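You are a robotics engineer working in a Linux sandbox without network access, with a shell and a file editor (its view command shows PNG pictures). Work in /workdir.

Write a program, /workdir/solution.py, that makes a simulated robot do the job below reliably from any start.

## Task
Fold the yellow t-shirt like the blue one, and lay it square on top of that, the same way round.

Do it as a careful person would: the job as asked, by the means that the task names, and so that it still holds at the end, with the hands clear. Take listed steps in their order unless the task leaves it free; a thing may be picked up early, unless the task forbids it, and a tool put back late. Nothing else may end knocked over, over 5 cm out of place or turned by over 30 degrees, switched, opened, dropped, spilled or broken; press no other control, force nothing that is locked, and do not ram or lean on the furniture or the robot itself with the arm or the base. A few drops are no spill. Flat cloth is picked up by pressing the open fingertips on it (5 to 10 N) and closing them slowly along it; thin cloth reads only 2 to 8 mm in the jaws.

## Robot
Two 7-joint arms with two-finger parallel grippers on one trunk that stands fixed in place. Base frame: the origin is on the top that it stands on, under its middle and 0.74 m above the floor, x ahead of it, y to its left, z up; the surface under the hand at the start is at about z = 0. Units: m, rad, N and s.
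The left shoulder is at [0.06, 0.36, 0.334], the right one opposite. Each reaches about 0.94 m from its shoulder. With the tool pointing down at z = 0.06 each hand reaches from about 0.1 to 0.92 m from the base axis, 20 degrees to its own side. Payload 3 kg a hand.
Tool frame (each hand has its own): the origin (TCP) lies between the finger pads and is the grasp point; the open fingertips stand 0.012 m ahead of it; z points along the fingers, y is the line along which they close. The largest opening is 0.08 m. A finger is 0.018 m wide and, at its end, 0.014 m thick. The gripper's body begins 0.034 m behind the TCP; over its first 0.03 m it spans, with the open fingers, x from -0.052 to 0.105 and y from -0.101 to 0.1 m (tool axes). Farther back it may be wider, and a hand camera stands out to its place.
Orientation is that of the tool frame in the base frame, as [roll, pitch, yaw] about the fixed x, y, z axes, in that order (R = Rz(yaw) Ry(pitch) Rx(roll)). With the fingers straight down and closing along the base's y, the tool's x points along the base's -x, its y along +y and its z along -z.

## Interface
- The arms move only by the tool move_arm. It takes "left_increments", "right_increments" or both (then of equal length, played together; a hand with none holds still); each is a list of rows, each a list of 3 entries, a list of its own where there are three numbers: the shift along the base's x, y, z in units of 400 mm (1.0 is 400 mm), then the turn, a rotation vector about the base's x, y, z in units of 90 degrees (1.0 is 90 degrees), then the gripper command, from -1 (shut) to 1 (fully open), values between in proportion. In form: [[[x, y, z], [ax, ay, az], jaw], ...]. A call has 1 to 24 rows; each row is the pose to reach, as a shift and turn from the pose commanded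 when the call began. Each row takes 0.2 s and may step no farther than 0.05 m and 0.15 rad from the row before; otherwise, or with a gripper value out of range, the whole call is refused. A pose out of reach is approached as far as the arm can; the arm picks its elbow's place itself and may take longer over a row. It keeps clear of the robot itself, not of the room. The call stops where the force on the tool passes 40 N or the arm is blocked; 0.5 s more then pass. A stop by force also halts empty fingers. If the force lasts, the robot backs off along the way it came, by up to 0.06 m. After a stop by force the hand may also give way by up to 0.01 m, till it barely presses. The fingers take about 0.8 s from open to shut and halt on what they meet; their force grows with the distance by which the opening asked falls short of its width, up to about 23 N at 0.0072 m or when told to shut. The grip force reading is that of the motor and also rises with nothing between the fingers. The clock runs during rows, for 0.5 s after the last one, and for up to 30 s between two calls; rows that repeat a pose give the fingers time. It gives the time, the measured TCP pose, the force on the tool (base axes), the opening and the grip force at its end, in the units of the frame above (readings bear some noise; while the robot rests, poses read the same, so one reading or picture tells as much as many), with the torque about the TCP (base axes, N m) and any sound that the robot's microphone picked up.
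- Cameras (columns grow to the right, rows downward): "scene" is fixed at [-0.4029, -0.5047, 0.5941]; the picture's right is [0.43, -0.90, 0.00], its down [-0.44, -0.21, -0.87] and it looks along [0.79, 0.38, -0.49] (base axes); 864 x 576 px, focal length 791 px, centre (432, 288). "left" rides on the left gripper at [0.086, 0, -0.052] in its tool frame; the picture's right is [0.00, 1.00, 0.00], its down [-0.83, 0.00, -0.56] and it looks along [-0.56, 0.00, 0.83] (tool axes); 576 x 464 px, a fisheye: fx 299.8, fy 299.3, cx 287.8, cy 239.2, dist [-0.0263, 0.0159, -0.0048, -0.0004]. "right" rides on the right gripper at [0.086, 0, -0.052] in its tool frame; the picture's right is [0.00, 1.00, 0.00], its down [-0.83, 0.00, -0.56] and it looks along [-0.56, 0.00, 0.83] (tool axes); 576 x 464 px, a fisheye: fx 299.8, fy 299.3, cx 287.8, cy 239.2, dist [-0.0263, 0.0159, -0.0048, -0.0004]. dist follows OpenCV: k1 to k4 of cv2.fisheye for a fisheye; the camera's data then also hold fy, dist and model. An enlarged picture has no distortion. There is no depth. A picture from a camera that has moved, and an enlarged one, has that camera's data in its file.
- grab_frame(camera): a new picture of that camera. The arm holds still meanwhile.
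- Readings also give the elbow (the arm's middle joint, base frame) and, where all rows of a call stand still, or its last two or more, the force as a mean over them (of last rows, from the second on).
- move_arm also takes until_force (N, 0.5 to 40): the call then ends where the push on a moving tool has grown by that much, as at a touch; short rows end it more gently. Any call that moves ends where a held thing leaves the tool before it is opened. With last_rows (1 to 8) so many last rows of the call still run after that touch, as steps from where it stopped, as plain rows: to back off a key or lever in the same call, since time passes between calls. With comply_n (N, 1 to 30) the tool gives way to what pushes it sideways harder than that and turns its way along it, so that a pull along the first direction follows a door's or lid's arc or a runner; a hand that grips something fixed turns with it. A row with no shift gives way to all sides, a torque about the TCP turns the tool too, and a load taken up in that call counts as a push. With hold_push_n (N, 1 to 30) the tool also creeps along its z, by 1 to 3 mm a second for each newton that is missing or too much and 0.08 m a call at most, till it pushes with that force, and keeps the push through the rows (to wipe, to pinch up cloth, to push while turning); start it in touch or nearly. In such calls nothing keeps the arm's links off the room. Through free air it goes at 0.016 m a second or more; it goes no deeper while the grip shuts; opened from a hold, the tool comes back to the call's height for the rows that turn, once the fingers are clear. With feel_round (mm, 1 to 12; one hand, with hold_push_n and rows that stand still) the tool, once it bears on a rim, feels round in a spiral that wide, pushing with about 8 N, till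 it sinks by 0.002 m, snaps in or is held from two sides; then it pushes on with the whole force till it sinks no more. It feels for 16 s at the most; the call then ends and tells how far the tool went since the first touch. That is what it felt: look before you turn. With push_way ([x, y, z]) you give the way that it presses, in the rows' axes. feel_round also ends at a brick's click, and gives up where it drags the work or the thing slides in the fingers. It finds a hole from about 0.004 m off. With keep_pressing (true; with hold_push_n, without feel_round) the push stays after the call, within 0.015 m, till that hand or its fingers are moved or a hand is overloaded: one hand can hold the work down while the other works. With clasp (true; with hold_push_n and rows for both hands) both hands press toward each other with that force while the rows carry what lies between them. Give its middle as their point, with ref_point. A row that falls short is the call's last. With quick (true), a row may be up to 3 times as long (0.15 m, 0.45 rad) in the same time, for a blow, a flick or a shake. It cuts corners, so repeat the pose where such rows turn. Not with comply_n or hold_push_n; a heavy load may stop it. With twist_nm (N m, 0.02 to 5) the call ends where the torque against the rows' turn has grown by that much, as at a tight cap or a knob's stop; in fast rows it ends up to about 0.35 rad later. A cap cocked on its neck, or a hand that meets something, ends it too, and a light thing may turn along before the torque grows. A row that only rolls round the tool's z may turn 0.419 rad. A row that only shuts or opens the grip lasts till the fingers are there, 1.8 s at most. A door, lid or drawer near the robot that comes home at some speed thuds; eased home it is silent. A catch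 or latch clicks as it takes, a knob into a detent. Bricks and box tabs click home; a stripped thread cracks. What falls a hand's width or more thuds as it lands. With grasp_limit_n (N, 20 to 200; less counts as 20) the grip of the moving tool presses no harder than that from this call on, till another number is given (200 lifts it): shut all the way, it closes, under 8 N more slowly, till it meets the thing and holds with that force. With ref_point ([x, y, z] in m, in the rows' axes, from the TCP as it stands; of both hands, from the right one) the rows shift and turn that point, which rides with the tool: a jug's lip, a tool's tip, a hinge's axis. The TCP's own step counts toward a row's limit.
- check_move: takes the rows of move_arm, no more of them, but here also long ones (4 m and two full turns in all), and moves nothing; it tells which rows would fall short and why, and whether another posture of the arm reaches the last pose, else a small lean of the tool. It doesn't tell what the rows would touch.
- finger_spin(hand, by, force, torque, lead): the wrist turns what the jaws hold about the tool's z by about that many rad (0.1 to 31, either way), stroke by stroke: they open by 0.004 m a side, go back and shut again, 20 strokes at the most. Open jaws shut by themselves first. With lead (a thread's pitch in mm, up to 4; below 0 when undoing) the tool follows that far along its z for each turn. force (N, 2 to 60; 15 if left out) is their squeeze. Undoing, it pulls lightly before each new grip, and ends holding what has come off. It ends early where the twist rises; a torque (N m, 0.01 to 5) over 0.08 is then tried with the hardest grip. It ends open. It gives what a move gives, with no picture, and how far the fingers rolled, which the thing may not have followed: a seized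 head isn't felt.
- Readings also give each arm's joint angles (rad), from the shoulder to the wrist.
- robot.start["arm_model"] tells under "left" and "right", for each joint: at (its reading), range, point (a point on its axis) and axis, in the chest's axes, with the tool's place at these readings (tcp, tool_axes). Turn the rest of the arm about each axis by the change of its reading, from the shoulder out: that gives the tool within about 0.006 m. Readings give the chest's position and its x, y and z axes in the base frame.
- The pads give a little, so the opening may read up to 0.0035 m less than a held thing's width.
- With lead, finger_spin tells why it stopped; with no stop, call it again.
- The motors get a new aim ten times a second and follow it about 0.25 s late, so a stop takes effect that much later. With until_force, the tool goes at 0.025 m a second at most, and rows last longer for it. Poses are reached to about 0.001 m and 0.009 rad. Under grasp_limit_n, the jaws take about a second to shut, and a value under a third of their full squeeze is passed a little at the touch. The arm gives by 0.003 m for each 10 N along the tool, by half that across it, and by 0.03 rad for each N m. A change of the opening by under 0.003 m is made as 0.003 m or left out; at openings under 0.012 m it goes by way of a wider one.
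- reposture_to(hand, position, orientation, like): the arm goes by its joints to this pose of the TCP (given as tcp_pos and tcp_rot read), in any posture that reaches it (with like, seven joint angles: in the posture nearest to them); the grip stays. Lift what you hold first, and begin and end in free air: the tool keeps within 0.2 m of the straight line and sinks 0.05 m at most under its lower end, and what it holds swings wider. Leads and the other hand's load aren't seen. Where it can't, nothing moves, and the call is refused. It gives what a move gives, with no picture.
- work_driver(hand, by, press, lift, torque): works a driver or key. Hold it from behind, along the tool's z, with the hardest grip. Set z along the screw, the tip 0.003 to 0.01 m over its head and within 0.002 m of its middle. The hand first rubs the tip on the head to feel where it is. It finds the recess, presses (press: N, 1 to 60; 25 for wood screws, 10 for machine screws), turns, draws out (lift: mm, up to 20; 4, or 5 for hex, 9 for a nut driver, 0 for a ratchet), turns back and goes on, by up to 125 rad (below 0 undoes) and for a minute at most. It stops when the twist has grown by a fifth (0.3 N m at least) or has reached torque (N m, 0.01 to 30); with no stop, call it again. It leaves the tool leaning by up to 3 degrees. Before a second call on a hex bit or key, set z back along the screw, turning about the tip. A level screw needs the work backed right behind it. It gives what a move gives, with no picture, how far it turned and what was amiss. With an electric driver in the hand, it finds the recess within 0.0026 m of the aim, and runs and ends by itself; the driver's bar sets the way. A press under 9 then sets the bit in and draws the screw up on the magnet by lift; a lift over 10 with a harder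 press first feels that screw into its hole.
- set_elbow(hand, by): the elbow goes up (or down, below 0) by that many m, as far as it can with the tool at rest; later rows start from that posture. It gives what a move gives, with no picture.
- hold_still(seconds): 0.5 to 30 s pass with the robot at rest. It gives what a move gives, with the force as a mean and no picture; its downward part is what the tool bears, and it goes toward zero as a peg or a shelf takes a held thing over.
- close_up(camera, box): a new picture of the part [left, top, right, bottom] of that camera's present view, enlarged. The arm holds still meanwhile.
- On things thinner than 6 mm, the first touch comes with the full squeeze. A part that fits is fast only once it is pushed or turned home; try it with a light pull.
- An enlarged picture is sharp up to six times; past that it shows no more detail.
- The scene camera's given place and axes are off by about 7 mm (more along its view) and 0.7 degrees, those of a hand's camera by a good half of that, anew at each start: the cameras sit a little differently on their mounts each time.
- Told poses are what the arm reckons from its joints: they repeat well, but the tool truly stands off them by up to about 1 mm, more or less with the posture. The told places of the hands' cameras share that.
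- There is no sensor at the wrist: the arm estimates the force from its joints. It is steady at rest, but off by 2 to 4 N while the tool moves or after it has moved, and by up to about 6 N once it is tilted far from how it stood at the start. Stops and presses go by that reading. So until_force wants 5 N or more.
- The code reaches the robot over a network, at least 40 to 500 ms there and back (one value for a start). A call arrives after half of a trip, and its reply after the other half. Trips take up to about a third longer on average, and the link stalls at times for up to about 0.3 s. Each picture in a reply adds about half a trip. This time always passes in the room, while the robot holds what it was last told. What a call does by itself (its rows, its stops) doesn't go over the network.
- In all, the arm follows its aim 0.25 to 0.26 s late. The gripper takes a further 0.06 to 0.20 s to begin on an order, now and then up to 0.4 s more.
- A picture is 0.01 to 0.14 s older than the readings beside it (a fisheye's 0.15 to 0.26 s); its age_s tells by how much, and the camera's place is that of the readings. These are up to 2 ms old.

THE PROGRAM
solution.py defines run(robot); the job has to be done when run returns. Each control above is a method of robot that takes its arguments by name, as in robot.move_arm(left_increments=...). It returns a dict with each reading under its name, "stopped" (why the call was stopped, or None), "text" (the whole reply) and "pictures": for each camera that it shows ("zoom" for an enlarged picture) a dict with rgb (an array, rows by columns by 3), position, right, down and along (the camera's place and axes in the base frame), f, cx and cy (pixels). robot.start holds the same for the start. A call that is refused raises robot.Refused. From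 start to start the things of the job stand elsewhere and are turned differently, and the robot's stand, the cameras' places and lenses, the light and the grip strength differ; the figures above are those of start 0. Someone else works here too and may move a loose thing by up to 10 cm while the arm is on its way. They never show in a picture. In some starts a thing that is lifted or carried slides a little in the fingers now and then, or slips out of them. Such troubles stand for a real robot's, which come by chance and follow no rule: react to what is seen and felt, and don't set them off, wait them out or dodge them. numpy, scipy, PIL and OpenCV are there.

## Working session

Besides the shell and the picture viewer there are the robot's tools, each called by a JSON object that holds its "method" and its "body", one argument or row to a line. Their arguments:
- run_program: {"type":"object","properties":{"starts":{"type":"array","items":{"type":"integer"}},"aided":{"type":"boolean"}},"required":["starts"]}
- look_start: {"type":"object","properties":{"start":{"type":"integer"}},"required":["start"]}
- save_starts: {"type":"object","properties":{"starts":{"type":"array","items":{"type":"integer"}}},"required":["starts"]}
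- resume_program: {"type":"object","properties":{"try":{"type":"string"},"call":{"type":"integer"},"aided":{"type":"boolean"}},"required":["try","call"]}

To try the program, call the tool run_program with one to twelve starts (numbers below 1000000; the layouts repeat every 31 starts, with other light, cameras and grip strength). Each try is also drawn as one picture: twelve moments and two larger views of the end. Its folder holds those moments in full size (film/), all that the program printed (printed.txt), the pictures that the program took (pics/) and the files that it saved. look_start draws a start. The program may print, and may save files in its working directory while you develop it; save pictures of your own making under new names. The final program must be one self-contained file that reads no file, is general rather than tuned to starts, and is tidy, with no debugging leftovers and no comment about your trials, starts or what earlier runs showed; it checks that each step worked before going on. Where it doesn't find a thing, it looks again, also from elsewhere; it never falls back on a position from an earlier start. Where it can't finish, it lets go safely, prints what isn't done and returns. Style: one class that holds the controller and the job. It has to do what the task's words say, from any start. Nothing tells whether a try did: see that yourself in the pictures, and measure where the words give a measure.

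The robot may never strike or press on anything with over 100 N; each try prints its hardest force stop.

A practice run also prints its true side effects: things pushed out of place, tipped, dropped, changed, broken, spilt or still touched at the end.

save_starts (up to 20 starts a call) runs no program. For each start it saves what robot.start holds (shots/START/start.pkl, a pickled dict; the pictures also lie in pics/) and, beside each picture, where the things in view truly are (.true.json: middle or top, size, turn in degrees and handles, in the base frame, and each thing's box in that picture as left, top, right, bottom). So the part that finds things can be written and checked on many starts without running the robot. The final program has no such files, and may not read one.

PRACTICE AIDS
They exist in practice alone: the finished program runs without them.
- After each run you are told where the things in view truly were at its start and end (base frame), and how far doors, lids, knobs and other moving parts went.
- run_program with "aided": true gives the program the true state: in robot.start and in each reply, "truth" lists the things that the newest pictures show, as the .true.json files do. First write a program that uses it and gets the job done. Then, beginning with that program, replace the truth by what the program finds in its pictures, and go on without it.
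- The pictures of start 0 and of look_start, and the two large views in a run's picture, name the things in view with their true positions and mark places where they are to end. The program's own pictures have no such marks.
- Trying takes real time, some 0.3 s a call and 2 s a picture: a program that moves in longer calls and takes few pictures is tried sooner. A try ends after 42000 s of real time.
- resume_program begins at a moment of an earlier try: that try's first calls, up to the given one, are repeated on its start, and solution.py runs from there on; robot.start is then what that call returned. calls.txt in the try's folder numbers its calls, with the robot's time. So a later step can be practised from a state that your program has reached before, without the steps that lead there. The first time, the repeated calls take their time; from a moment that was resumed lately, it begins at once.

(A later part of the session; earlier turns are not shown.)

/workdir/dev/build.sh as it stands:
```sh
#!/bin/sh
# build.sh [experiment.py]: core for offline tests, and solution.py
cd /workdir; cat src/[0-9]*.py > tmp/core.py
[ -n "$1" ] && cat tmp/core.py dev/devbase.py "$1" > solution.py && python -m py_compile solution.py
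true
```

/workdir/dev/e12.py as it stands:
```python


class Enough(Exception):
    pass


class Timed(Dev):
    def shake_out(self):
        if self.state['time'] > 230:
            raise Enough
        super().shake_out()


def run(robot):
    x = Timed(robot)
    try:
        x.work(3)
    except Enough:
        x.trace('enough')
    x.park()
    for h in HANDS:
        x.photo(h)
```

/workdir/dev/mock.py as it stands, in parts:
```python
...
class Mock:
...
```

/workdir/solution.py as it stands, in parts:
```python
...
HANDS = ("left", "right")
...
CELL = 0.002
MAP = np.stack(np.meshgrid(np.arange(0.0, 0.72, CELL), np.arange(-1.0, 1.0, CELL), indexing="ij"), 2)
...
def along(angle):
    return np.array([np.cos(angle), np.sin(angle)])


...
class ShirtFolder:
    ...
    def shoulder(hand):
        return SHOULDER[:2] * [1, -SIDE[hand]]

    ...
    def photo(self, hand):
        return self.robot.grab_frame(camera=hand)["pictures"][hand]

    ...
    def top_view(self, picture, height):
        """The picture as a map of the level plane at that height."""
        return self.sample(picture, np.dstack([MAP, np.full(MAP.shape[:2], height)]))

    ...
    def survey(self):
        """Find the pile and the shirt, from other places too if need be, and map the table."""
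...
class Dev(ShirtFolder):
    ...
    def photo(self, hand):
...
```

```bash
cd /workdir; for s in 17 48 79 110 141 172; do echo == $s; cut -c1-170 runs/022_start$s/log.txt | head -60; done | head -300
```

```text
== 17
   0.0     0 plan cost=0.036 worst=0.0
   2.9     3 <left> cross 0.0 [[0.33, -0.056, 0.003], [0.28, -0.092, 0.002], [0.242, -0.029, 0.001], [0.342, -0.194, 0.002]] neck [0.242, -0.127, 0.002] open 0.22 top 0.0
   2.9     5 survey table=[ 0.51  -0.73   0.662] walls=[-0.215  1.    -0.75   0.682] pile=[ 0.316  0.308 -2.951  0.203  0.168] shirt=[ 0.284 -0.096]
   2.9     5 plan cost=0.032 worst=0.0
   6.8     9 plan cost=0.048 worst=0.001
  19.0   102 base [(20.8, 26.5), (21.1, 21.2), (21.7, 14.0), (22.1, 10.4)] [0.4, 0.3, 0.0, 2.8, -0.7, -0.0, 0.6]
  28.5   204 base [(20.5, 30.2), (21.0, 22.7), (21.8, 13.9), (22.4, 9.1)] [0.4, 0.3, 0.0, 2.8, -0.6, 0.0, 0.6]
  37.5   295 base [(20.4, 31.5), (20.9, 22.6), (21.9, 14.6), (22.8, 7.5)] [0.3, 0.3, 0.1, 2.8, -0.7, 0.0, 0.4]
  46.1   389 base [(20.7, 26.8), (20.7, 28.7), (21.6, 16.0), (22.2, 9.5)] [0.3, 0.3, 0.0, 2.8, -0.7, 0.0, 0.5]
  55.0   480 base [(20.6, 27.9), (20.9, 24.2), (21.4, 16.9), (22.5, 9.8)] [0.2, 0.3, 0.1, 2.8, -0.7, 0.1, 0.3]
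  63.8   574 base [(20.5, 27.0), (21.0, 20.2), (21.6, 13.9), (22.4, 8.4)] [0.3, 0.3, 0.1, 2.8, -0.7, 0.0, 0.5]
  72.8   662 base [(20.7, 24.6), (21.5, 16.6), (21.9, 12.1), (22.2, 10.2)] [0.4, 0.3, 0.0, 2.9, -0.6, -0.0, 0.8]
  81.9   760 base [(20.6, 27.2), (20.9, 22.2), (21.7, 13.2), (22.4, 8.1)] [0.3, 0.3, 0.1, 2.8, -0.7, 0.0, 0.6]
  90.6   860 base [(20.9, 28.9), (21.3, 22.7), (21.9, 14.0), (22.4, 9.5)] [0.3, 0.3, 0.1, 2.8, -0.6, 0.0, 0.7]
  99.7   965 base [(20.4, 32.0), (20.9, 23.1), (21.5, 14.9), (22.5, 7.4)] [0.2, 0.3, 0.1, 2.8, -0.9, 0.0, 0.4]
 108.5  1045 base [(20.5, 22.8), (20.8, 18.2), (21.8, 10.3), (21.8, 10.4)] [0.3, 0.3, 0.1, 2.8, -0.7, 0.1, 0.6]
 117.2  1130 base [(20.2, 29.5), (20.6, 22.9), (21.4, 15.4), (22.3, 8.2)] [0.2, 0.3, 0.1, 2.8, -0.8, 0.0, 0.5]
 125.8  1207 base [(20.5, 28.8), (21.0, 21.3), (21.4, 13.4), (21.8, 10.1)] [0.3, 0.3, 0.1, 2.8, -0.8, 0.0, 0.6]
 134.4  1282 base [(20.8, 25.0), (21.1, 19.9), (21.9, 12.3), (22.3, 9.8)] [0.3, 0.3, 0.1, 2.8, -0.8, 0.0, 0.6]
 143.8  1359 base [(18.3, 16.2), (18.8, 10.6), (18.9, 7.2), (18.6, 9.6)] [0.4, 0.3, 0.0, 2.8, -0.6, 0.0, 0.9]
 152.8  1436 base [(18.0, 21.5), (18.4, 15.3), (19.2, 8.6), (19.3, 8.5)] [0.3, 0.3, 0.0, 2.8, -0.8, 0.0, 0.8]
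== 48
   0.0     0 plan cost=0.036 worst=0.0
   2.5     3 <left> cross 0.0 [[0.33, -0.056, 0.003], [0.28, -0.092, 0.002], [0.242, -0.029, 0.001], [0.342, -0.194, 0.002]] neck [0.242, -0.127, 0.002] open 0.22 top 0.0
   2.5     4 survey table=[ 0.514 -0.728  0.672] walls=[-0.211  1.    -0.748  0.692] pile=[ 0.321  0.319 -2.947  0.199  0.165] shirt=[ 0.285 -0.088]
   2.5     4 plan cost=0.032 worst=0.0
   6.2     8 plan cost=0.04 worst=0.0
  17.1    96 in [(20.6, 22.4), (21.0, 15.4), (21.5, 10.9), (22.0, 7.3)] [0.2, 0.3, 0.3, 2.7, -0.2, 0.5, 0.2]
  25.5   172 in [(20.8, 26.5), (21.3, 18.4), (22.2, 11.0), (22.4, 9.8)] [0.3, 0.3, 0.3, 2.7, -0.3, 0.5, 0.1]
  33.5   246 in [(20.6, 24.4), (21.1, 18.3), (22.0, 10.3), (22.1, 9.6)] [0.3, 0.3, 0.3, 2.7, -0.3, 0.5, 0.1]
  42.3   325 in [(19.0, 19.1), (19.3, 14.0), (20.0, 8.5), (20.0, 8.5)] [0.2, 0.3, 0.3, 2.7, 0.0, 0.4, 0.3]
  50.2   404 in [(19.1, 18.6), (19.5, 13.3), (20.2, 8.3), (20.2, 8.5)] [0.2, 0.3, 0.3, 2.7, -0.0, 0.4, 0.3]
  58.9   486 in [(19.6, 19.4), (20.1, 15.5), (20.8, 7.8), (20.8, 8.0)] [0.3, 0.3, 0.3, 2.7, -0.3, 0.5, 0.1]
  67.7   571 in [(18.8, 26.1), (19.8, 12.4), (20.1, 9.0), (20.1, 10.2)] [0.2, 0.3, 0.3, 2.7, 0.0, 0.4, 0.3]
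  76.0   654 in [(19.9, 20.3), (20.3, 14.9), (20.9, 8.9), (21.0, 8.7)] [0.2, 0.3, 0.3, 2.7, -0.2, 0.5, 0.2]
  84.4   732 in [(19.7, 20.5), (20.5, 14.0), (20.8, 11.1), (21.2, 6.4)] [0.2, 0.3, 0.3, 2.7, -0.4, 0.5, 0.1]
  93.0   813 in [(19.1, 15.3), (19.4, 11.0), (19.4, 11.7), (19.8, 9.3)] [0.2, 0.3, 0.3, 2.7, -0.1, 0.4, 0.2]
 100.8   895 in [(19.3, 27.8), (20.2, 14.4), (20.8, 10.5), (21.0, 9.2)] [0.2, 0.3, 0.3, 2.7, -0.2, 0.4, 0.2]
 109.3   968 in [(19.0, 14.4), (19.1, 14.7), (19.8, 9.3), (20.0, 6.4)] [0.2, 0.3, 0.3, 2.7, -0.4, 0.5, 0.1]
 118.0  1052 in [(19.4, 10.9), (19.4, 12.9), (19.5, 11.4), (19.9, 8.1)] [0.2, 0.3, 0.3, 2.7, -0.0, 0.4, 0.4]
 126.3  1120 in [(18.9, 9.5), (18.2, 18.8), (19.3, 8.0), (19.3, 8.0)] [0.2, 0.3, 0.3, 2.7, -0.1, 0.4, 0.3]
 134.6  1190 in [(18.0, 22.4), (18.7, 9.4), (18.9, 8.0), (18.9, 8.1)] [0.2, 0.3, 0.3, 2.7, -0.0, 0.4, 0.3]
 142.7  1257 in [(18.8, 16.3), (19.0, 13.9), (19.6, 8.2), (19.6, 7.9)] [0.2, 0.3, 0.3, 2.7, -0.1, 0.4, 0.2]
== 79
   0.0     0 plan cost=0.036 worst=0.0
   3.1     3 <left> cross 0.0 [[0.33, -0.056, 0.003], [0.28, -0.092, 0.002], [0.242, -0.029, 0.001], [0.342, -0.194, 0.002]] neck [0.242, -0.127, 0.002] open 0.22 top 0.0
   3.1     5 survey table=[ 0.512 -0.73   0.67 ] walls=[-0.213  1.    -0.75   0.69 ] pile=[ 0.314  0.318 -2.945  0.202  0.168] shirt=[ 0.288 -0.089]
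   3.1     5 plan cost=0.032 worst=0.0
   7.6     9 plan cost=0.059 worst=0.001
  22.1   110 roll [(19.7, 20.1), (20.1, 15.1), (21.0, 8.4), (21.1, 8.3)] [0.2, 0.3, 0.3, 2.9, -0.2, 0.0, -0.1]
  33.0   216 roll [(19.3, 17.3), (20.0, 11.5), (20.2, 10.9), (20.6, 8.3)] [0.2, 0.3, 0.3, 2.9, 0.1, -0.1, 0.2]
  42.8   306 roll [(19.3, 19.5), (20.0, 12.6), (20.2, 11.4), (21.0, 8.0)] [0.3, 0.3, 0.3, 2.9, 0.1, -0.1, 0.3]
  53.0   400 roll [(19.4, 20.6), (19.9, 14.7), (20.4, 9.6), (20.4, 9.7)] [0.2, 0.3, 0.3, 2.9, -0.1, -0.0, -0.0]
  63.7   491 roll [(19.1, 19.5), (20.0, 12.3), (20.5, 9.2), (20.5, 9.2)] [0.2, 0.3, 0.3, 2.9, -0.2, 0.0, -0.2]
  73.5   583 roll [(19.3, 17.6), (19.7, 14.0), (20.2, 9.7), (20.4, 8.9)] [0.2, 0.3, 0.3, 2.8, -0.2, 0.0, -0.1]
  83.4   678 roll [(19.2, 20.5), (19.8, 13.4), (20.2, 10.3), (20.5, 8.5)] [0.2, 0.3, 0.3, 2.8, -0.2, 0.0, -0.1]
  93.8   775 roll [(19.0, 23.5), (19.5, 15.9), (20.5, 8.9), (20.5, 8.7)] [0.2, 0.3, 0.3, 2.8, -0.2, 0.0, -0.2]
 103.6   876 roll [(19.1, 19.4), (19.7, 13.1), (20.2, 9.5), (20.4, 8.4)] [0.1, 0.3, 0.3, 2.8, -0.3, 0.0, -0.2]
 114.0   982 roll [(19.3, 22.7), (19.8, 15.7), (20.4, 10.8), (20.8, 8.2)] [0.2, 0.3, 0.3, 2.9, -0.1, -0.0, 0.0]
 124.0  1084 roll [(19.4, 20.8), (19.8, 15.9), (20.6, 9.7), (20.9, 8.5)] [0.2, 0.3, 0.3, 2.8, -0.2, 0.0, -0.1]
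 134.2  1191 roll [(19.6, 21.5), (20.2, 14.1), (20.7, 10.8), (20.7, 8.8)] [0.2, 0.3, 0.3, 2.8, -0.2, 0.0, 0.1]
 144.7  1277 roll [(19.3, 17.4), (19.8, 13.5), (20.2, 10.7), (20.6, 7.9)] [0.3, 0.3, 0.3, 2.9, 0.0, -0.1, 0.4]
 155.3  1378 roll [(19.3, 18.0), (19.8, 13.0), (20.3, 10.2), (20.8, 7.1)] [0.2, 0.3, 0.3, 2.8, -0.2, -0.0, 0.1]
 165.6  1474 roll [(20.1, 15.3), (20.4, 12.0), (20.5, 11.2), (20.7, 9.1)] [0.3, 0.3, 0.2, 2.8, 0.0, -0.0, 0.4]
 175.8  1560 roll [(19.7, 19.0), (20.1, 14.2), (20.4, 10.3), (20.8, 8.3)] [0.2, 0.3, 0.3, 2.8, -0.1, -0.0, 0.1]
== 110
   0.0     0 plan cost=0.036 worst=0.0
   3.0     3 <left> cross 0.0 [[0.33, -0.056, 0.003], [0.28, -0.092, 0.002], [0.242, -0.029, 0.001], [0.342, -0.194, 0.002]] neck [0.242, -0.127, 0.002] open 0.22 top 0.0
   3.0     5 survey table=[ 0.514 -0.728  0.674] walls=[-0.211  1.    -0.748  0.694] pile=[ 0.314  0.322 -2.951  0.199  0.165] shirt=[ 0.293 -0.089]
   3.0     5 plan cost=0.032 worst=0.0
   7.1     9 plan cost=0.044 worst=0.001
  14.3    13 elbow [-0.0269, -0.1389, 0.5579] time: 14.3
left_tcp_pos: [0.3795, 0.34, 0.5201]
left_tcp_rot: [3.14, -0.351, 3.141]
left_ft_force: [2.6, -0.3, 0.0]
left_ft_torque: [0.0, 0.26, 0.09]
left_width: 0.0802
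left_grip_force: 0.1
left_joint
  22.4   100 elbow [(20.9, 23.5), (21.6, 17.0), (22.3, 9.5), (22.4, 9.5)] [-1.1, -0.8, 2.0, 2.7, 1.6, 0.7, -1.1]
  31.9   187 elbow [(20.8, 23.0), (21.3, 16.2), (21.9, 11.9), (22.4, 8.6)] [-1.1, -0.8, 2.0, 2.7, 1.6, 0.7, -1.3]
  41.7   269 elbow [(18.1, 12.7), (18.3, 11.3), (18.5, 9.5), (18.6, 9.4)] [-1.1, -0.8, 2.1, 2.7, 1.6, 0.7, -0.7]
  50.7   340 elbow [(18.2, 15.1), (18.7, 10.8), (19.0, 9.9), (19.0, 10.1)] [-1.1, -0.8, 2.1, 2.7, 1.6, 0.7, -0.8]
  60.0   414 elbow [(18.1, 15.0), (18.5, 9.7), (18.7, 7.9), (18.7, 7.8)] [-1.1, -0.8, 2.1, 2.7, 1.6, 0.7, -1.0]
  69.2   502 elbow [(18.9, 17.3), (19.4, 9.8), (19.6, 9.0), (19.6, 8.9)] [-1.1, -0.8, 2.1, 2.7, 1.6, 0.7, -1.1]
  78.2   581 elbow [(19.1, 18.4), (19.5, 12.7), (19.8, 10.9), (20.4, 7.6)] [-1.1, -0.8, 2.1, 2.7, 1.6, 0.7, -1.2]
  87.2   655 elbow [(19.0, 15.4), (19.4, 10.8), (19.8, 10.0), (20.2, 7.4)] [-1.1, -0.8, 2.1, 2.7, 1.6, 0.7, -1.2]
  96.5   750 elbow [(17.8, 13.7), (18.2, 9.6), (18.4, 8.6), (18.4, 8.5)] [-1.1, -0.8, 2.1, 2.7, 1.6, 0.7, -1.0]
 106.0   839 elbow [(18.3, 16.4), (19.1, 8.5), (19.1, 8.6), (19.1, 8.9)] [-1.1, -0.8, 2.1, 2.7, 1.6, 0.7, -1.3]
 115.9   937 elbow [(17.8, 13.0), (18.0, 11.9), (18.3, 8.7), (18.3, 8.8)] [-1.1, -0.8, 2.1, 2.7, 1.6, 0.7, -0.6]
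 125.3  1022 elbow [(18.7, 14.7), (19.2, 10.4), (19.3, 10.2), (19.7, 7.8)] [-1.1, -0.8, 2.1, 2.7, 1.6, 0.7, -0.9]
 134.8  1094 elbow [(18.2, 12.7), (18.4, 11.3), (18.6, 8.6), (18.6, 8.5)] [-1.1, -0.8, 2.1, 2.7, 1.6, 0.7, -1.3]
 143.8  1166 elbow [(17.7, 14.6), (18.5, 8.1), (18.5, 8.3), (18.5, 8.2)] [-1.1, -0.8, 2.1, 2.7, 1.6, 0.7, -1.3]
 153.5  1247 elbow [(18.3, 17.4), (19.2, 10.1), (19.4, 9.2), (19.6, 7.9)] [-1.1, -0.8, 2.1, 2.7, 1.6, 0.7, -0.8]
 162.5  1313 elbow [(17.8, 13.7), (18.2, 10.6), (18.5, 9.0), (18.5, 8.7)] [-1.1, -0.8, 2.1, 2.7, 1.6, 0.7, -0.7]
== 141
   0.0     0 plan cost=0.044 worst=0.0
   3.2     3 <left> cross 0.0 [[0.33, -0.056, 0.003], [0.28, -0.092, 0.002], [0.242, -0.029, 0.001], [0.342, -0.194, 0.002]] neck [0.242, -0.127, 0.002] open 0.22 top 0.0
   3.2     5 survey table=[ 0.512 -0.73   0.668] walls=[-0.213  1.    -0.75   0.688] pile=[ 0.311  0.312 -2.953  0.205  0.17 ] shirt=[ 0.286 -0.09 ]
   3.2     5 plan cost=0.032 worst=0.0
   6.5     8 plan cost=0.048 worst=0.001
  16.4    78 light [(19.0, 15.6), (19.8, 8.7), (19.9, 8.6), (20.5, 4.9)] [0.4, 0.3, 0.1, 2.8, -0.6, 0.0, 0.9]
  24.5   155 light [(18.5, 21.6), (19.3, 13.6), (20.2, 7.4), (21.1, 4.4)] [0.3, 0.3, 0.1, 2.8, -0.8, 0.0, 0.6]
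  31.7   227 light [(18.8, 19.0), (19.8, 11.3), (20.3, 7.8), (20.8, 5.6)] [0.3, 0.3, 0.0, 2.8, -0.8, 0.0, 0.6]
  38.8   293 light [(19.1, 15.9), (19.6, 9.5), (20.7, 5.5), (20.8, 4.9)] [0.4, 0.3, 0.1, 2.8, -0.7, 0.0, 0.7]
  46.1   354 light [(18.5, 13.3), (19.2, 7.3), (19.4, 6.2), (20.3, 4.0)] [0.3, 0.3, 0.1, 2.8, -0.8, 0.0, 0.5]
  53.6   413 light [(18.4, 14.7), (19.3, 9.9), (20.2, 5.8), (20.2, 5.5)] [0.4, 0.3, 0.0, 2.8, -0.7, -0.0, 0.9]
  61.0   486 light [(18.9, 21.5), (19.4, 15.3), (20.8, 7.1), (21.3, 4.9)] [0.3, 0.3, 0.1, 2.8, -0.8, 0.0, 0.8]
  68.5   553 light [(18.9, 16.1), (19.6, 9.5), (20.2, 6.4), (20.6, 4.9)] [0.4, 0.3, 0.0, 2.8, -0.7, 0.0, 0.9]
  75.9   617 light [(18.1, 14.2), (19.0, 7.8), (19.6, 5.0), (19.6, 5.1)] [0.4, 0.3, 0.1, 2.8, -0.7, 0.0, 0.9]
  83.9   697 light [(18.6, 19.1), (19.1, 13.6), (20.6, 4.6), (20.6, 4.2)] [0.3, 0.3, 0.1, 2.8, -0.9, 0.0, 0.6]
  91.3   766 light [(16.9, 14.8), (17.9, 5.5), (17.9, 5.6), (17.9, 5.5)] [0.2, 0.3, 0.2, 2.8, -0.9, 0.1, 0.4]
  99.3   837 light [(16.7, 6.9), (17.0, 5.4), (17.1, 5.2), (17.1, 4.9)] [0.3, 0.3, 0.1, 2.8, -0.7, 0.0, 0.9]
 106.4   896 light [(15.5, 2.1), (15.2, 5.0), (15.3, 3.4), (15.3, 3.7)] [0.4, 0.3, 0.0, 2.8, -0.7, 0.0, 0.9]
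 113.6   954 light [(14.8, 2.1), (14.6, 3.4), (14.6, 3.8), (14.4, 4.8)] [0.3, 0.3, 0.1, 2.8, -0.7, 0.0, 0.8]
 120.9  1011 light [(17.2, 11.0), (17.7, 6.0), (17.7, 6.0), (18.3, 3.5)] [0.4, 0.3, 0.0, 2.8, -0.8, 0.0, 0.8]
 128.1  1065 light [(17.0, 11.0), (17.8, 5.8), (17.8, 5.6), (18.3, 2.6)] [0.4, 0.3, 0.0, 2.8, -0.8, 0.0, 0.8]
== 172
   0.0     0 plan cost=0.044 worst=0.0
   2.9     3 <left> cross 0.0 [[0.33, -0.056, 0.003], [0.28, -0.092, 0.002], [0.242, -0.029, 0.001], [0.342, -0.194, 0.002]] neck [0.242, -0.127, 0.002] open 0.22 top 0.0
   2.9     5 survey table=[ 0.514 -0.732  0.678] walls=[-0.211  1.    -0.752  0.698] pile=[ 0.316  0.321 -2.956  0.203  0.169] shirt=[ 0.29  -0.091]
   2.9     5 plan cost=0.032 worst=0.0
   6.3     9 plan cost=0.041 worst=0.0
  16.3    81 base [(18.2, 15.1), (18.5, 12.4), (18.8, 8.5), (18.8, 8.5)] [0.4, 0.3, 0.1, 2.8, -0.5, 0.0, 0.4]
  23.9   149 base [(18.3, 11.7), (18.0, 14.6), (18.7, 9.2), (18.7, 9.0)] [0.4, 0.3, 0.0, 2.8, -0.5, -0.0, 0.5]
  31.5   217 base [(17.8, 15.9), (18.2, 10.7), (18.5, 8.5), (18.7, 8.0)] [0.5, 0.3, 0.0, 2.8, -0.4, 0.0, 0.6]
  39.1   287 base [(18.3, 12.8), (18.3, 16.2), (19.0, 11.2), (19.3, 8.0)] [0.5, 0.3, -0.0, 2.9, -0.5, -0.0, 0.5]
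  47.0   353 base [(17.6, 21.9), (18.2, 10.6), (18.5, 8.8), (18.5, 8.7)] [0.4, 0.3, 0.0, 2.8, -0.6, 0.0, 0.3]
  54.3   415 base [(17.9, 14.4), (18.0, 12.7), (18.5, 7.7), (18.5, 7.8)] [0.4, 0.3, 0.0, 2.8, -0.6, 0.0, 0.2]
  61.7   476 base [(17.3, 15.1), (17.6, 10.1), (17.7, 8.9), (17.9, 7.1)] [0.3, 0.3, 0.1, 2.8, -0.6, 0.0, 0.2]
  69.3   546 base [(17.6, 19.4), (18.1, 11.3), (18.4, 8.0), (18.5, 7.9)] [0.4, 0.3, 0.0, 2.8, -0.6, 0.0, 0.4]
  76.8   603 base [(17.2, 11.7), (17.3, 10.9), (17.5, 7.6), (17.6, 7.6)] [0.4, 0.3, 0.0, 2.8, -0.5, 0.0, 0.5]
  84.2   659 base [(17.5, 15.3), (18.2, 7.6), (18.2, 7.6), (18.2, 7.6)] [0.4, 0.3, 0.0, 2.8, -0.5, -0.0, 0.6]
  91.5   725 base [(17.4, 12.2), (17.7, 8.3), (17.8, 8.2), (17.8, 8.2)] [0.4, 0.3, 0.0, 2.8, -0.5, 0.0, 0.6]
  99.3   793 base [(17.4, 16.0), (17.9, 8.9), (17.9, 8.5), (17.9, 8.6)] [0.3, 0.3, 0.1, 2.8, -0.6, 0.0, 0.4]
 107.1   858 base [(17.4, 11.7), (17.3, 12.1), (17.7, 7.2), (17.7, 7.2)] [0.5, 0.3, 0.0, 2.8, -0.5, 0.0, 0.6]
 114.8   926 base [(17.4, 15.0), (17.8, 9.8), (17.8, 9.4), (18.0, 8.5)] [0.5, 0.3, -0.0, 2.9, -0.4, -0.0, 0.8]
 122.1   980 base [(17.3, 14.6), (17.6, 9.1), (17.8, 7.0), (17.8, 7.1)] [0.4, 0.3, 0.0, 2.8, -0.4, 0.0, 0.7]
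 130.3  1039 base [(17.3, 16.0), (17.8, 6.9), (17.8, 6.6), (17.8, 6.6)] [0.3, 0.3, 0.1, 2.8, -0.7, 0.0, 0.4]
```

```bash
cd /workdir; cat tmp/t1.py; cat dev/mock.py; cat dev/dry.py; cat dev/dryall.py dev/dryall.sh; cat dev/dryearly.py; ls shots shots/17 shots/17/pics; cat shots/17/pics/000_scene.true.json | head -80
```

```text
import sys, os; sys.path[:0]=['/workdir/dev','/workdir']
import numpy as np
import solution as so; from mock import Mock
from solution import *
np.set_printoptions(precision=2,suppress=True,linewidth=200)
for n in range(31):
    d=f'/workdir/tmp/dry_start{n}'; os.makedirs(d,exist_ok=True); os.chdir(d)
    x=Dev(Mock(n)); x.shot=lambda *a,**k:None; x.survey()
    span=.48
    cloth = [(0, left) for left in (-span / 2, -0.1, 0, 0.1, span / 2)] + [(0.23, -0.1), (0.23, 0.1)]
    mid,ang=x.find_spot(span,cloth,[(.26,0)])
    out=f'{n:2d} far {x.table[0]:.2f} pile {x.pile.middle} diag {mid} {ang:.1f}'
    for side in (1,-1):
        c=np.array([(LENGTH,ARMPIT[1]), (0.045,0.103), (.12,-.21)])
        fr=axes_of(ang-side*(np.pi/2+.85)).T*[[1],[side]]
        c=c@fr; c+=mid-(c[0]+c[-1])/2
        h=HANDS[int(side<0)]; sp=x.side_spot(side)
        out+=f' | neck{side} ok {int(side*sp[0][1]<.11)} sh {c[1]} r {np.linalg.norm(c[1]-x.shoulder(h)):.2f} spot {sp[0]} {sp[1]:.1f}'
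    print(out)
"""offline stand-in for the robot: kinematics only"""
import sys, pickle; sys.path.insert(0,'/workdir/dev')
import numpy as np, kin
from scipy.spatial.transform import Rotation as Rot
class Mock:
    class Refused(Exception): pass
    def __init__(s, start):
        s.n = start
        s.start = pickle.load(open(f'/workdir/shots/{start}/start.pkl','rb'))
        s.q = {h: np.array(s.start[h+'_joint angles'])[None] for h in ('left','right')}; s.t = 0; s.hist=[]
    def reply(s):
        r = dict(stopped=None, time=s.t, text='')
        for h, sd in (('left',1),('right',-1)):
            _,_,t,R = kin.fk(s.q[h], sd)
            r[h+'_tcp_pos']=t[0].tolist(); r[h+'_tcp_rot']=Rot.from_matrix(R[0]).as_euler('xyz').tolist(); r[h+'_joint angles']=s.q[h][0].tolist()
            r[h+'_width']=0.004; r[h+'_ft_force']=[0,0,max(0,(0.018-t[0][2])*3000)]; r[h+'_grip_force']=20
        return r
    def move_arm(s, **kw):
        for h, sd in (('left',1),('right',-1)):
            rows = kw.get(h+'_increments')
            if not rows: continue
            _,_,t,R = kin.fk(s.q[h], sd); last=(np.zeros(3),Rot.identity())
            for sh, tu, j in rows:
                sh=np.array(sh)*.4; tu=Rot.from_rotvec(np.array(tu)*np.pi/2)
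                assert np.linalg.norm(sh-last[0])<=(.15 if kw.get('quick') else .05) and (tu*last[1].inv()).magnitude()<=(.45 if kw.get('quick') else .15), 'step'
                last=(sh,tu)
                p=t[0]+sh
                if kw.get('until_force'): p[2]=max(p[2],0.014)
                s.q[h]=kin.ik(s.q[h],sd,p,tu.as_matrix()@R[0])
            n=len(rows)
        s.t += .2*n+.7
        return s.reply()
    def reposture_to(s, hand, position, orientation, like):
        s.q[hand]=kin.ik(np.array(like,float), 1 if hand=='left' else -1, np.array(position), Rot.from_euler('xyz',orientation).as_matrix(), it=20); s.t+=2
        return s.reply()
    def hold_still(s, seconds): s.t+=seconds; return s.reply()
    def grab_frame(s, camera):
        import glob, vis
        d = glob.glob(f'/workdir/runs/00[567]_start{s.n}/pics/')[0]
        p = vis.load(d + {'left': '002_left.png', 'right': '003_right.png', 'scene': '000_scene.png'}[camera])
        return dict(pictures={camera: p}, time=s.t, truth=s.truth)
    def close_up(s, camera, box):
        r = s.grab_frame(camera); r['pictures']['zoom'] = r['pictures'][camera]; return r
    truth = [dict(name='yellow', own_corners=[[.25,-.6,0],[.48,-.55,0],[.48,-.2,0],[.1,-.3,0]], neck=[.3,-.18,0], top_z=0.01)]
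import sys, os, time; sys.path[:0]=['/workdir/dev','/workdir']
S=int(sys.argv[1]); os.makedirs(f'/workdir/tmp/dry_start{S}',exist_ok=True); os.chdir(f'/workdir/tmp/dry_start{S}')
if os.path.exists('log.txt'): os.remove('log.txt')
import solution as so; from mock import Mock
exec(sys.argv[2] if len(sys.argv)>2 else '')
so.run(Mock(S)); print(open('log.txt').read())
"""kinematic dry run of the late stages on every layout with synthetic masks"""
import sys, os, time; sys.path[:0]=['/workdir/dev','/workdir']
import numpy as np, cv2
import solution as so; from mock import Mock
from solution import *
def poly(c):
    m=np.zeros(MAP.shape[:2],np.uint8); cv2.fillPoly(m,[np.round(((np.array(c)-MAP[0,0])/CELL)[:,::-1]).astype(np.int32)],1); return m>0
class S(Dev):
    def shot(s,*a,**k): pass
    def look(s,height=0):
        s.park(MAP[s.mask].mean(0)); s.shirt_at=MAP[s.mask].mean(0); s.view=None; return None,s.mask
    def neckline(s,*a): return 0.1,np.zeros(2)
    def hem_shift(s,*a): return np.zeros(2)
    def slide(s,box,goal,level,push):
        super().slide(box,goal,level,push); s.mask=poly(s.rim_of(goal))
    def ease(s,route,st,rounds):
        r=super().ease(route,st,rounds)
        return r
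    def follow(s,route,step=0.045):
        for p in route.values():
            low=p[p[:,2]<0.12]
            if len(low): s.tilt=max(getattr(s,'tilt',0),np.abs(low[:,4:6]).max())
        super().follow(route,step)
    def plan(s,*a,**k):
        s.cost,r=super().plan(*a,**k); return s.cost,r
    def clear(s,options,detour=False):
        s.seen=[]
        try: r=super().clear(options,detour)
        except NoWay: s.noway+=1; raise
        c,w=min(q for q in s.seen if q[1]<.02); s.worst=max(s.worst,w); s.top=max(getattr(s,'top',0),c); return r
    def trace(s,*w,**k):
        if w[0]=='plan': s.seen.append((k['cost'],k['worst']))
        if w[0]=='stages': s.note+=f" st{np.round(k['best'][0],2).tolist()}"
        k.pop('view',None); super().trace(*w,**k)
only=os.environ.get('ONLY','')
for n in map(int,sys.argv[1:]):
    d=f'/workdir/tmp/dry_start{n}'; os.makedirs(d,exist_ok=True); os.chdir(d)
    if os.path.exists('log.txt'): os.remove('log.txt')
    x=S(Mock(n)); x.noway=x.worst=0; x.note=''; x.survey()
    necks=[k for k in (1,-1) if k*x.side_spot(k)[0][1]<0.11]
    line=f'{n:2d}'
    neck=(necks or [1])[int(os.environ.get('NECK',0))]; (mid,ang)=x.side_spot(neck)
    out=along(ang); down=-neck*left_of(out); fr=np.array([down,out]); collar=mid-0.22*down+0.1*out
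    flat=np.array([(0.42,-.095),(0.42,.138),*x.far_sleeve(.138,0,1),(0.028,-.095)])
    x.mask=poly(collar+flat@fr)&(MAP[...,0]<x.table[0]+.015)
    def step(name,f):
        global line
        x.noway=x.worst=x.tilt=x.top=0; x.note=''; t=time.time()
        if only and name not in only: return True
        try: f(); ok=''
        except Trouble as e: ok=' FAIL '+str(e)
        line+=f" | {name}{x.note} cost {x.top:.1f} worst {x.worst*1e3:.0f} tilt {x.tilt:.2f} noway {x.noway} {time.time()-t:.0f}s{ok}" if (ok or x.noway or x.worst>.009 or x.tilt>.55) else ''
        x.opening={h:.04 for h in HANDS}; x.read(x.robot.reply())
        return not ok
    step('side',x.fold_side)
    x.collar=heading(-down)
    x.mask=poly(collar+np.array([(0.42,-.09),(0.42,.09),(.028,.092),*COLLAR,(.028,-.095)])@fr)
    step('half',x.fold_in_half)
    if only and 'half' not in only: x.shirt_at=collar+.31*down; x.shirt_at[1]=np.clip(x.shirt_at[1],-.21,.21); x.collar=heading(down)
    x.mask=poly(x.rim_of(Box(x.shirt_at,x.collar,.215,.185)))
    step('stack',x.stack)
    x.collar=x.collar if abs(wrap(x.collar-x.pile.heading))<1 else x.pile.heading+.3
    x.mask=poly(x.rim_of(Box(x.pile.middle+[.01,.01],x.collar,.215,.185)))
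    def sq():
        box,_=x.inspect(PILE_TOP); t=wrap(x.pile.heading-box.heading); x.slide(box,x.pile._replace(heading=x.pile.heading+np.clip(t,-.2,.2)),.046,4.5); x.park()
    step('square',sq)
    print(line,flush=True)
#!/bin/sh
cd /workdir; (python dev/dryall.py $(seq 0 2 30) > tmp/a.txt 2>&1 & python dev/dryall.py $(seq 1 2 30) > tmp/b.txt 2>&1; wait); cat tmp/a.txt tmp/b.txt | grep -v '^ \?[0-9]*$'
"""kinematic dry run of the early stages with synthetic masks"""
import sys, os, time; sys.path[:0]=['/workdir/dev','/workdir']
import numpy as np, cv2
import solution as so; from mock import Mock
from solution import *
def poly(c):
    m=np.zeros(MAP.shape[:2],np.uint8); cv2.fillPoly(m,[np.round(((np.array(c)-MAP[0,0])/CELL)[:,::-1]).astype(np.int32)],1); return m>0
class S(Dev):
    mask=None
    def shot(s,*a,**k): pass
    def look(s,height=0):
        if s.mask is None:
            s.park(); pictures={h:s.photo(h) for h in HANDS}
            m=s.yellow(np.where(MAP[..., 1:] > 0, *(s.top_view(pictures[h], 0.01) for h in HANDS)))
        else: m=s.mask
        s.park(MAP[m].mean(0)); s.shirt_at=MAP[m].mean(0); s.view=None; return None,m
    def hang_length(s,hand):
        s.nh=getattr(s,'nh',0)+1; s.fake=poly(s.free_spot()+np.array([[-.03,-.05*SIDE[hand]],[.03,0],[.05,.2*SIDE[hand]],[-.05,.2*SIDE[hand]]]))
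        return [.33,.45,.47][min(s.nh-1,2)]
    def yellow(s,im):
        f=getattr(s,'fake',None); s.fake=None
        return f if f is not None else super().yellow(im)
    def stretch(s):
        try: super().stretch()
        except Trouble: pass
        return s.span
    def plan(s,*a,**k):
        s.cost,r=super().plan(*a,**k); return s.cost,r
    def clear(s,options,detour=False):
        s.seen=[]
        try: r=super().clear(options,detour)
        except NoWay: s.noway+=1; raise
        c,w=min(q for q in s.seen if q[1]<.02); s.worst=max(s.worst,w); s.top=max(getattr(s,'top',0),c); return r
    def trace(s,*w,**k):
        if w[0]=='plan': s.seen.append((k['cost'],k['worst']))
        k.pop('view',None); super().trace(*w,**k)
    def lay(s,spot,span,depth):
        s.spot=spot; super().lay(spot,span,depth)
for n in map(int,sys.argv[1:]):
    d=f'/workdir/tmp/dry_start{n}'; os.makedirs(d,exist_ok=True); os.chdir(d)
    if os.path.exists('log.txt'): os.remove('log.txt')
    x=S(Mock(n)); x.view=None; line=f'{n:2d}'
    def step(name,f):
        global line
        x.noway=x.worst=x.top=0; t=time.time()
        try: f(); ok=''
        except Trouble as e: ok=' FAIL '+str(e)
        line+=f" | {name} cost {x.top:.1f} worst {x.worst*1e3:.0f} noway {x.noway} {time.time()-t:.0f}s{ok}"
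        x.opening={h:.04 for h in HANDS}; x.read(x.robot.reply())
        return not ok
    x.span=.48
    if step('shake',x.shake_out):
      mid,ang=x.spot
      for side in (1,-1):
        c=np.array([(LENGTH,ARMPIT[1]), *x.far_sleeve(ARMPIT[1],0,1), SHOULDER_SEAM*[1,-1], (.12,-.21)])
        fr=axes_of(ang-side*(np.pi/2+.85)).T*[[1],[side]]
        c=c@fr; c+=mid-(c[0]+c[-1])/2
        x.mask=poly(c)&(MAP[...,0]<x.table[0]+.015); x.span=.34; x.shirt_at=mid
        calls=[]
        def hoh(hand,from_corner): calls.append(1); raise Trouble('(flip)')
        x.hand_over_hand=hoh
        x.survey=lambda: x.park()
        step(f'open{side}',x.open_out)
    print(line,flush=True)
shots:
0
1
10
11
12
13
14
15
16
17
18
19
2
20
21
22
23
24
25
26
27
28
29
3
30
31
32
4
5
6
7
8
9

shots/17:
pics
start.pkl

shots/17/pics:
000_left.json
000_left.png
000_left.true.json
000_right.json
000_right.png
000_right.true.json
000_scene.json
000_scene.png
000_scene.true.json
{"time_s": 0.0, "things": [{"name": "yellow t-shirt", "centre": [0.283, -0.086, 0.022], "corners": [[0.39, -0.054, 0.015], [0.266, 0.008, 0.017], [0.182, -0.132, 0.011], [0.354, -0.194, 0.005]], "top_z": 0.065, "own_corners": [[0.33, -0.056, 0.003], [0.28, -0.092, 0.002], [0.242, -0.029, 0.001], [0.342, -0.194, 0.002]], "lies_open": 0.22, "neck": [0.242, -0.127, 0.002], "box": [401, 351, 529, 452]}, {"name": "folded blue t-shirt", "centre": [0.31, 0.314, 0.031], "size": [0.189, 0.229, 0.021], "yaw": 100.0, "tilt": 0, "foot_top_z": [0.021, 0.042], "box": [686, 406, 791, 458]}, {"name": "folded white t-shirt", "centre": [0.3, 0.302, 0.01], "size": [0.189, 0.229, 0.021], "yaw": 98.0, "tilt": 0, "foot_top_z": [-0.002, 0.022], "box": [664, 428, 780, 463]}]}
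```

```bash
cd /workdir; cat > tmp/t2.py <<'E'
import sys, os, json; sys.path[:0]=['/workdir/dev','/workdir']
import numpy as np, cv2
import solution as so; from mock import Mock
from solution import *
np.set_printoptions(precision=2,suppress=True,linewidth=200)
tiles=[]
for n in range(31):
    d=f'/workdir/tmp/dry_start{n}'; os.makedirs(d,exist_ok=True); os.chdir(d)
    m=Mock(n); x=Dev(m); x.shot=lambda *a,**k:None; x.survey()
    p=x.pile; fold=p.middle-0.115*along(p.heading); col=p.middle+0.115*along(p.heading); ac=along(p.heading+np.pi/2)
    rs=[min(max(np.linalg.norm(e+s*.08*ac-x.shoulder('left')) ,np.linalg.norm(e-s*.08*ac-x.shoulder('right'))) for s in (1,-1)) for e in (fold,col)]
    print(n,'table',x.table,'front',x.walls[1],'pile',p.middle,'head %.2f'%p.heading,'shirt',x.shirt_at,'reach',np.array(rs))
    pics={h:x.photo(h) for h in HANDS}
    view=np.where(MAP[...,1:]>0,*(x.top_view(pics[h],0.0) for h in HANDS))
    im=np.ascontiguousarray(view[::-1,::-1]); px=lambda p:(int(round((MAP[0,-1,1]-p[1])/CELL)),int(round((MAP[-1,0,0]-p[0])/CELL)))
    cv2.arrowedLine(im,px(fold),px(col),(255,0,0),3); cv2.putText(im,str(n),(70,60),0,1.8,(255,0,0),4); cv2.line(im,px((0,0)),px((.1,0)),(255,255,255),3)
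    tiles.append(cv2.resize(im[:,60:-60],None,fx=.45,fy=.45,interpolation=cv2.INTER_AREA))
tiles.append(tiles[0]*0)
cv2.imwrite('/workdir/tmp/layouts.png',np.vstack([np.hstack(tiles[i:i+4]) for i in range(0,32,4)])[...,::-1])
E
dev/build.sh dev/e12.py; python tmp/t2.py
```

```text
0 table [ 0.652 -0.928  0.478] front 0.652 pile [ 0.223 -0.6  ] head 0.07 shirt [ 0.245 -0.144] reach [0.89  0.913]
1 table [ 0.52  -0.826  0.562] front 1.0 pile [0.277 0.133] head -3.00 shirt [ 0.264 -0.123] reach [0.55  0.414]
2 table [ 0.508 -0.73   0.678] front 1.0 pile [0.299 0.301] head 2.61 shirt [ 0.249 -0.098] reach [0.611 0.659]
3 table [ 0.512 -0.826  0.572] front 1.0 pile [0.336 0.116] head 3.07 shirt [ 0.239 -0.147] reach [0.547 0.434]
4 table [ 0.51  -0.724  0.672] front 1.0 pile [0.299 0.245] head -2.75 shirt [ 0.208 -0.091] reach [0.688 0.514]
5 table [ 0.508 -0.728  0.68 ] front 1.0 pile [0.307 0.239] head 3.00 shirt [ 0.295 -0.063] reach [0.613 0.551]
6 table [ 0.658 -0.618  0.78 ] front 0.658 pile [ 0.207 -0.15 ] head 0.61 shirt [0.169 0.093] reach [0.511 0.426]
7 table [ 0.506 -0.724  0.672] front 1.0 pile [0.33  0.235] head -3.05 shirt [ 0.243 -0.141] reach [0.656 0.53 ]
8 table [ 0.51 -0.83  0.58] front 1.0 pile [0.26  0.117] head -2.92 shirt [ 0.23  -0.124] reach [0.538 0.389]
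9 table [ 0.506 -0.73   0.672] front 1.0 pile [0.357 0.291] head -3.01 shirt [ 0.228 -0.108] reach [0.723 0.589]
10 table [ 0.658 -0.928  0.482] front 0.658 pile [ 0.155 -0.591] head 0.04 shirt [ 0.223 -0.138] reach [0.876 0.891]
11 table [ 0.652 -0.912  0.488] front 0.652 pile [ 0.293 -0.458] head -0.54 shirt [ 0.137 -0.135] reach [0.712 0.89 ]
12 table [ 0.66  -0.924  0.484] front 0.66 pile [ 0.317 -0.505] head 0.56 shirt [ 0.178 -0.151] reach [0.866 0.8  ]
13 table [ 0.664 -0.718  0.674] front 0.664 pile [ 0.302 -0.22 ] head -0.13 shirt [0.218 0.058] reach [0.505 0.633]
14 table [ 0.662 -0.622  0.782] front 0.662 pile [ 0.279 -0.239] head 0.17 shirt [0.181 0.103] reach [0.547 0.595]
15 table [ 0.516 -0.738  0.664] front 1.0 pile [0.292 0.211] head 2.80 shirt [ 0.265 -0.056] reach [0.555 0.542]
16 table [ 0.51  -0.726  0.67 ] front 1.0 pile [0.321 0.323] head 3.14 shirt [ 0.24  -0.124] reach [0.71  0.621]
17 table [ 0.51  -0.728  0.662] front 1.0 pile [0.316 0.308] head -2.95 shirt [ 0.284 -0.096] reach [0.722 0.589]
18 table [ 0.514 -0.822  0.572] front 1.0 pile [0.346 0.227] head -3.01 shirt [ 0.283 -0.195] reach [0.665 0.525]
19 table [ 0.604 -0.564  0.828] front 0.604 pile [ 0.193 -0.15 ] head 0.46 shirt [0.177 0.119] reach [0.489 0.436]
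20 table [ 0.66  -0.82   0.574] front 0.66 pile [ 0.254 -0.5  ] head 0.31 shirt [ 0.169 -0.058] reach [0.821 0.799]
21 table [ 0.512 -0.832  0.566] front 1.0 pile [0.217 0.157] head 3.09 shirt [ 0.235 -0.152] reach [0.507 0.444]
22 table [ 0.506 -0.828  0.578] front 1.0 pile [0.278 0.235] head 3.04 shirt [ 0.261 -0.123] reach [0.599 0.536]
23 table [ 0.51  -0.832  0.568] front 1.0 pile [0.247 0.168] head 2.70 shirt [ 0.29  -0.177] reach [0.48  0.507]
24 table [ 0.516 -0.732  0.674] front 1.0 pile [0.305 0.183] head -2.59 shirt [ 0.217 -0.1  ] reach [0.659 0.455]
25 table [ 0.47  -0.876  0.528] front 1.0 pile [0.221 0.167] head 2.61 shirt [ 0.266 -0.192] reach [0.456 0.517]
26 table [ 0.66  -0.712  0.676] front 0.66 pile [ 0.315 -0.33 ] head 0.31 shirt [0.203 0.041] reach [0.66  0.671]
27 table [ 0.512 -0.826  0.566] front 1.0 pile [0.277 0.176] head 3.09 shirt [ 0.236 -0.114] reach [0.557 0.473]
28 table [ 0.658 -0.914  0.478] front 0.658 pile [ 0.283 -0.539] head -0.23 shirt [ 0.192 -0.143] reach [0.806 0.918]
29 table [ 0.512 -0.822  0.57 ] front 1.0 pile [0.232 0.071] head 2.59 shirt [ 0.228 -0.145] reach [0.42  0.424]
30 table [ 0.512 -0.73   0.668] front 1.0 pile [0.355 0.297] head -2.96 shirt [ 0.261 -0.035] reach [0.733 0.591]
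```

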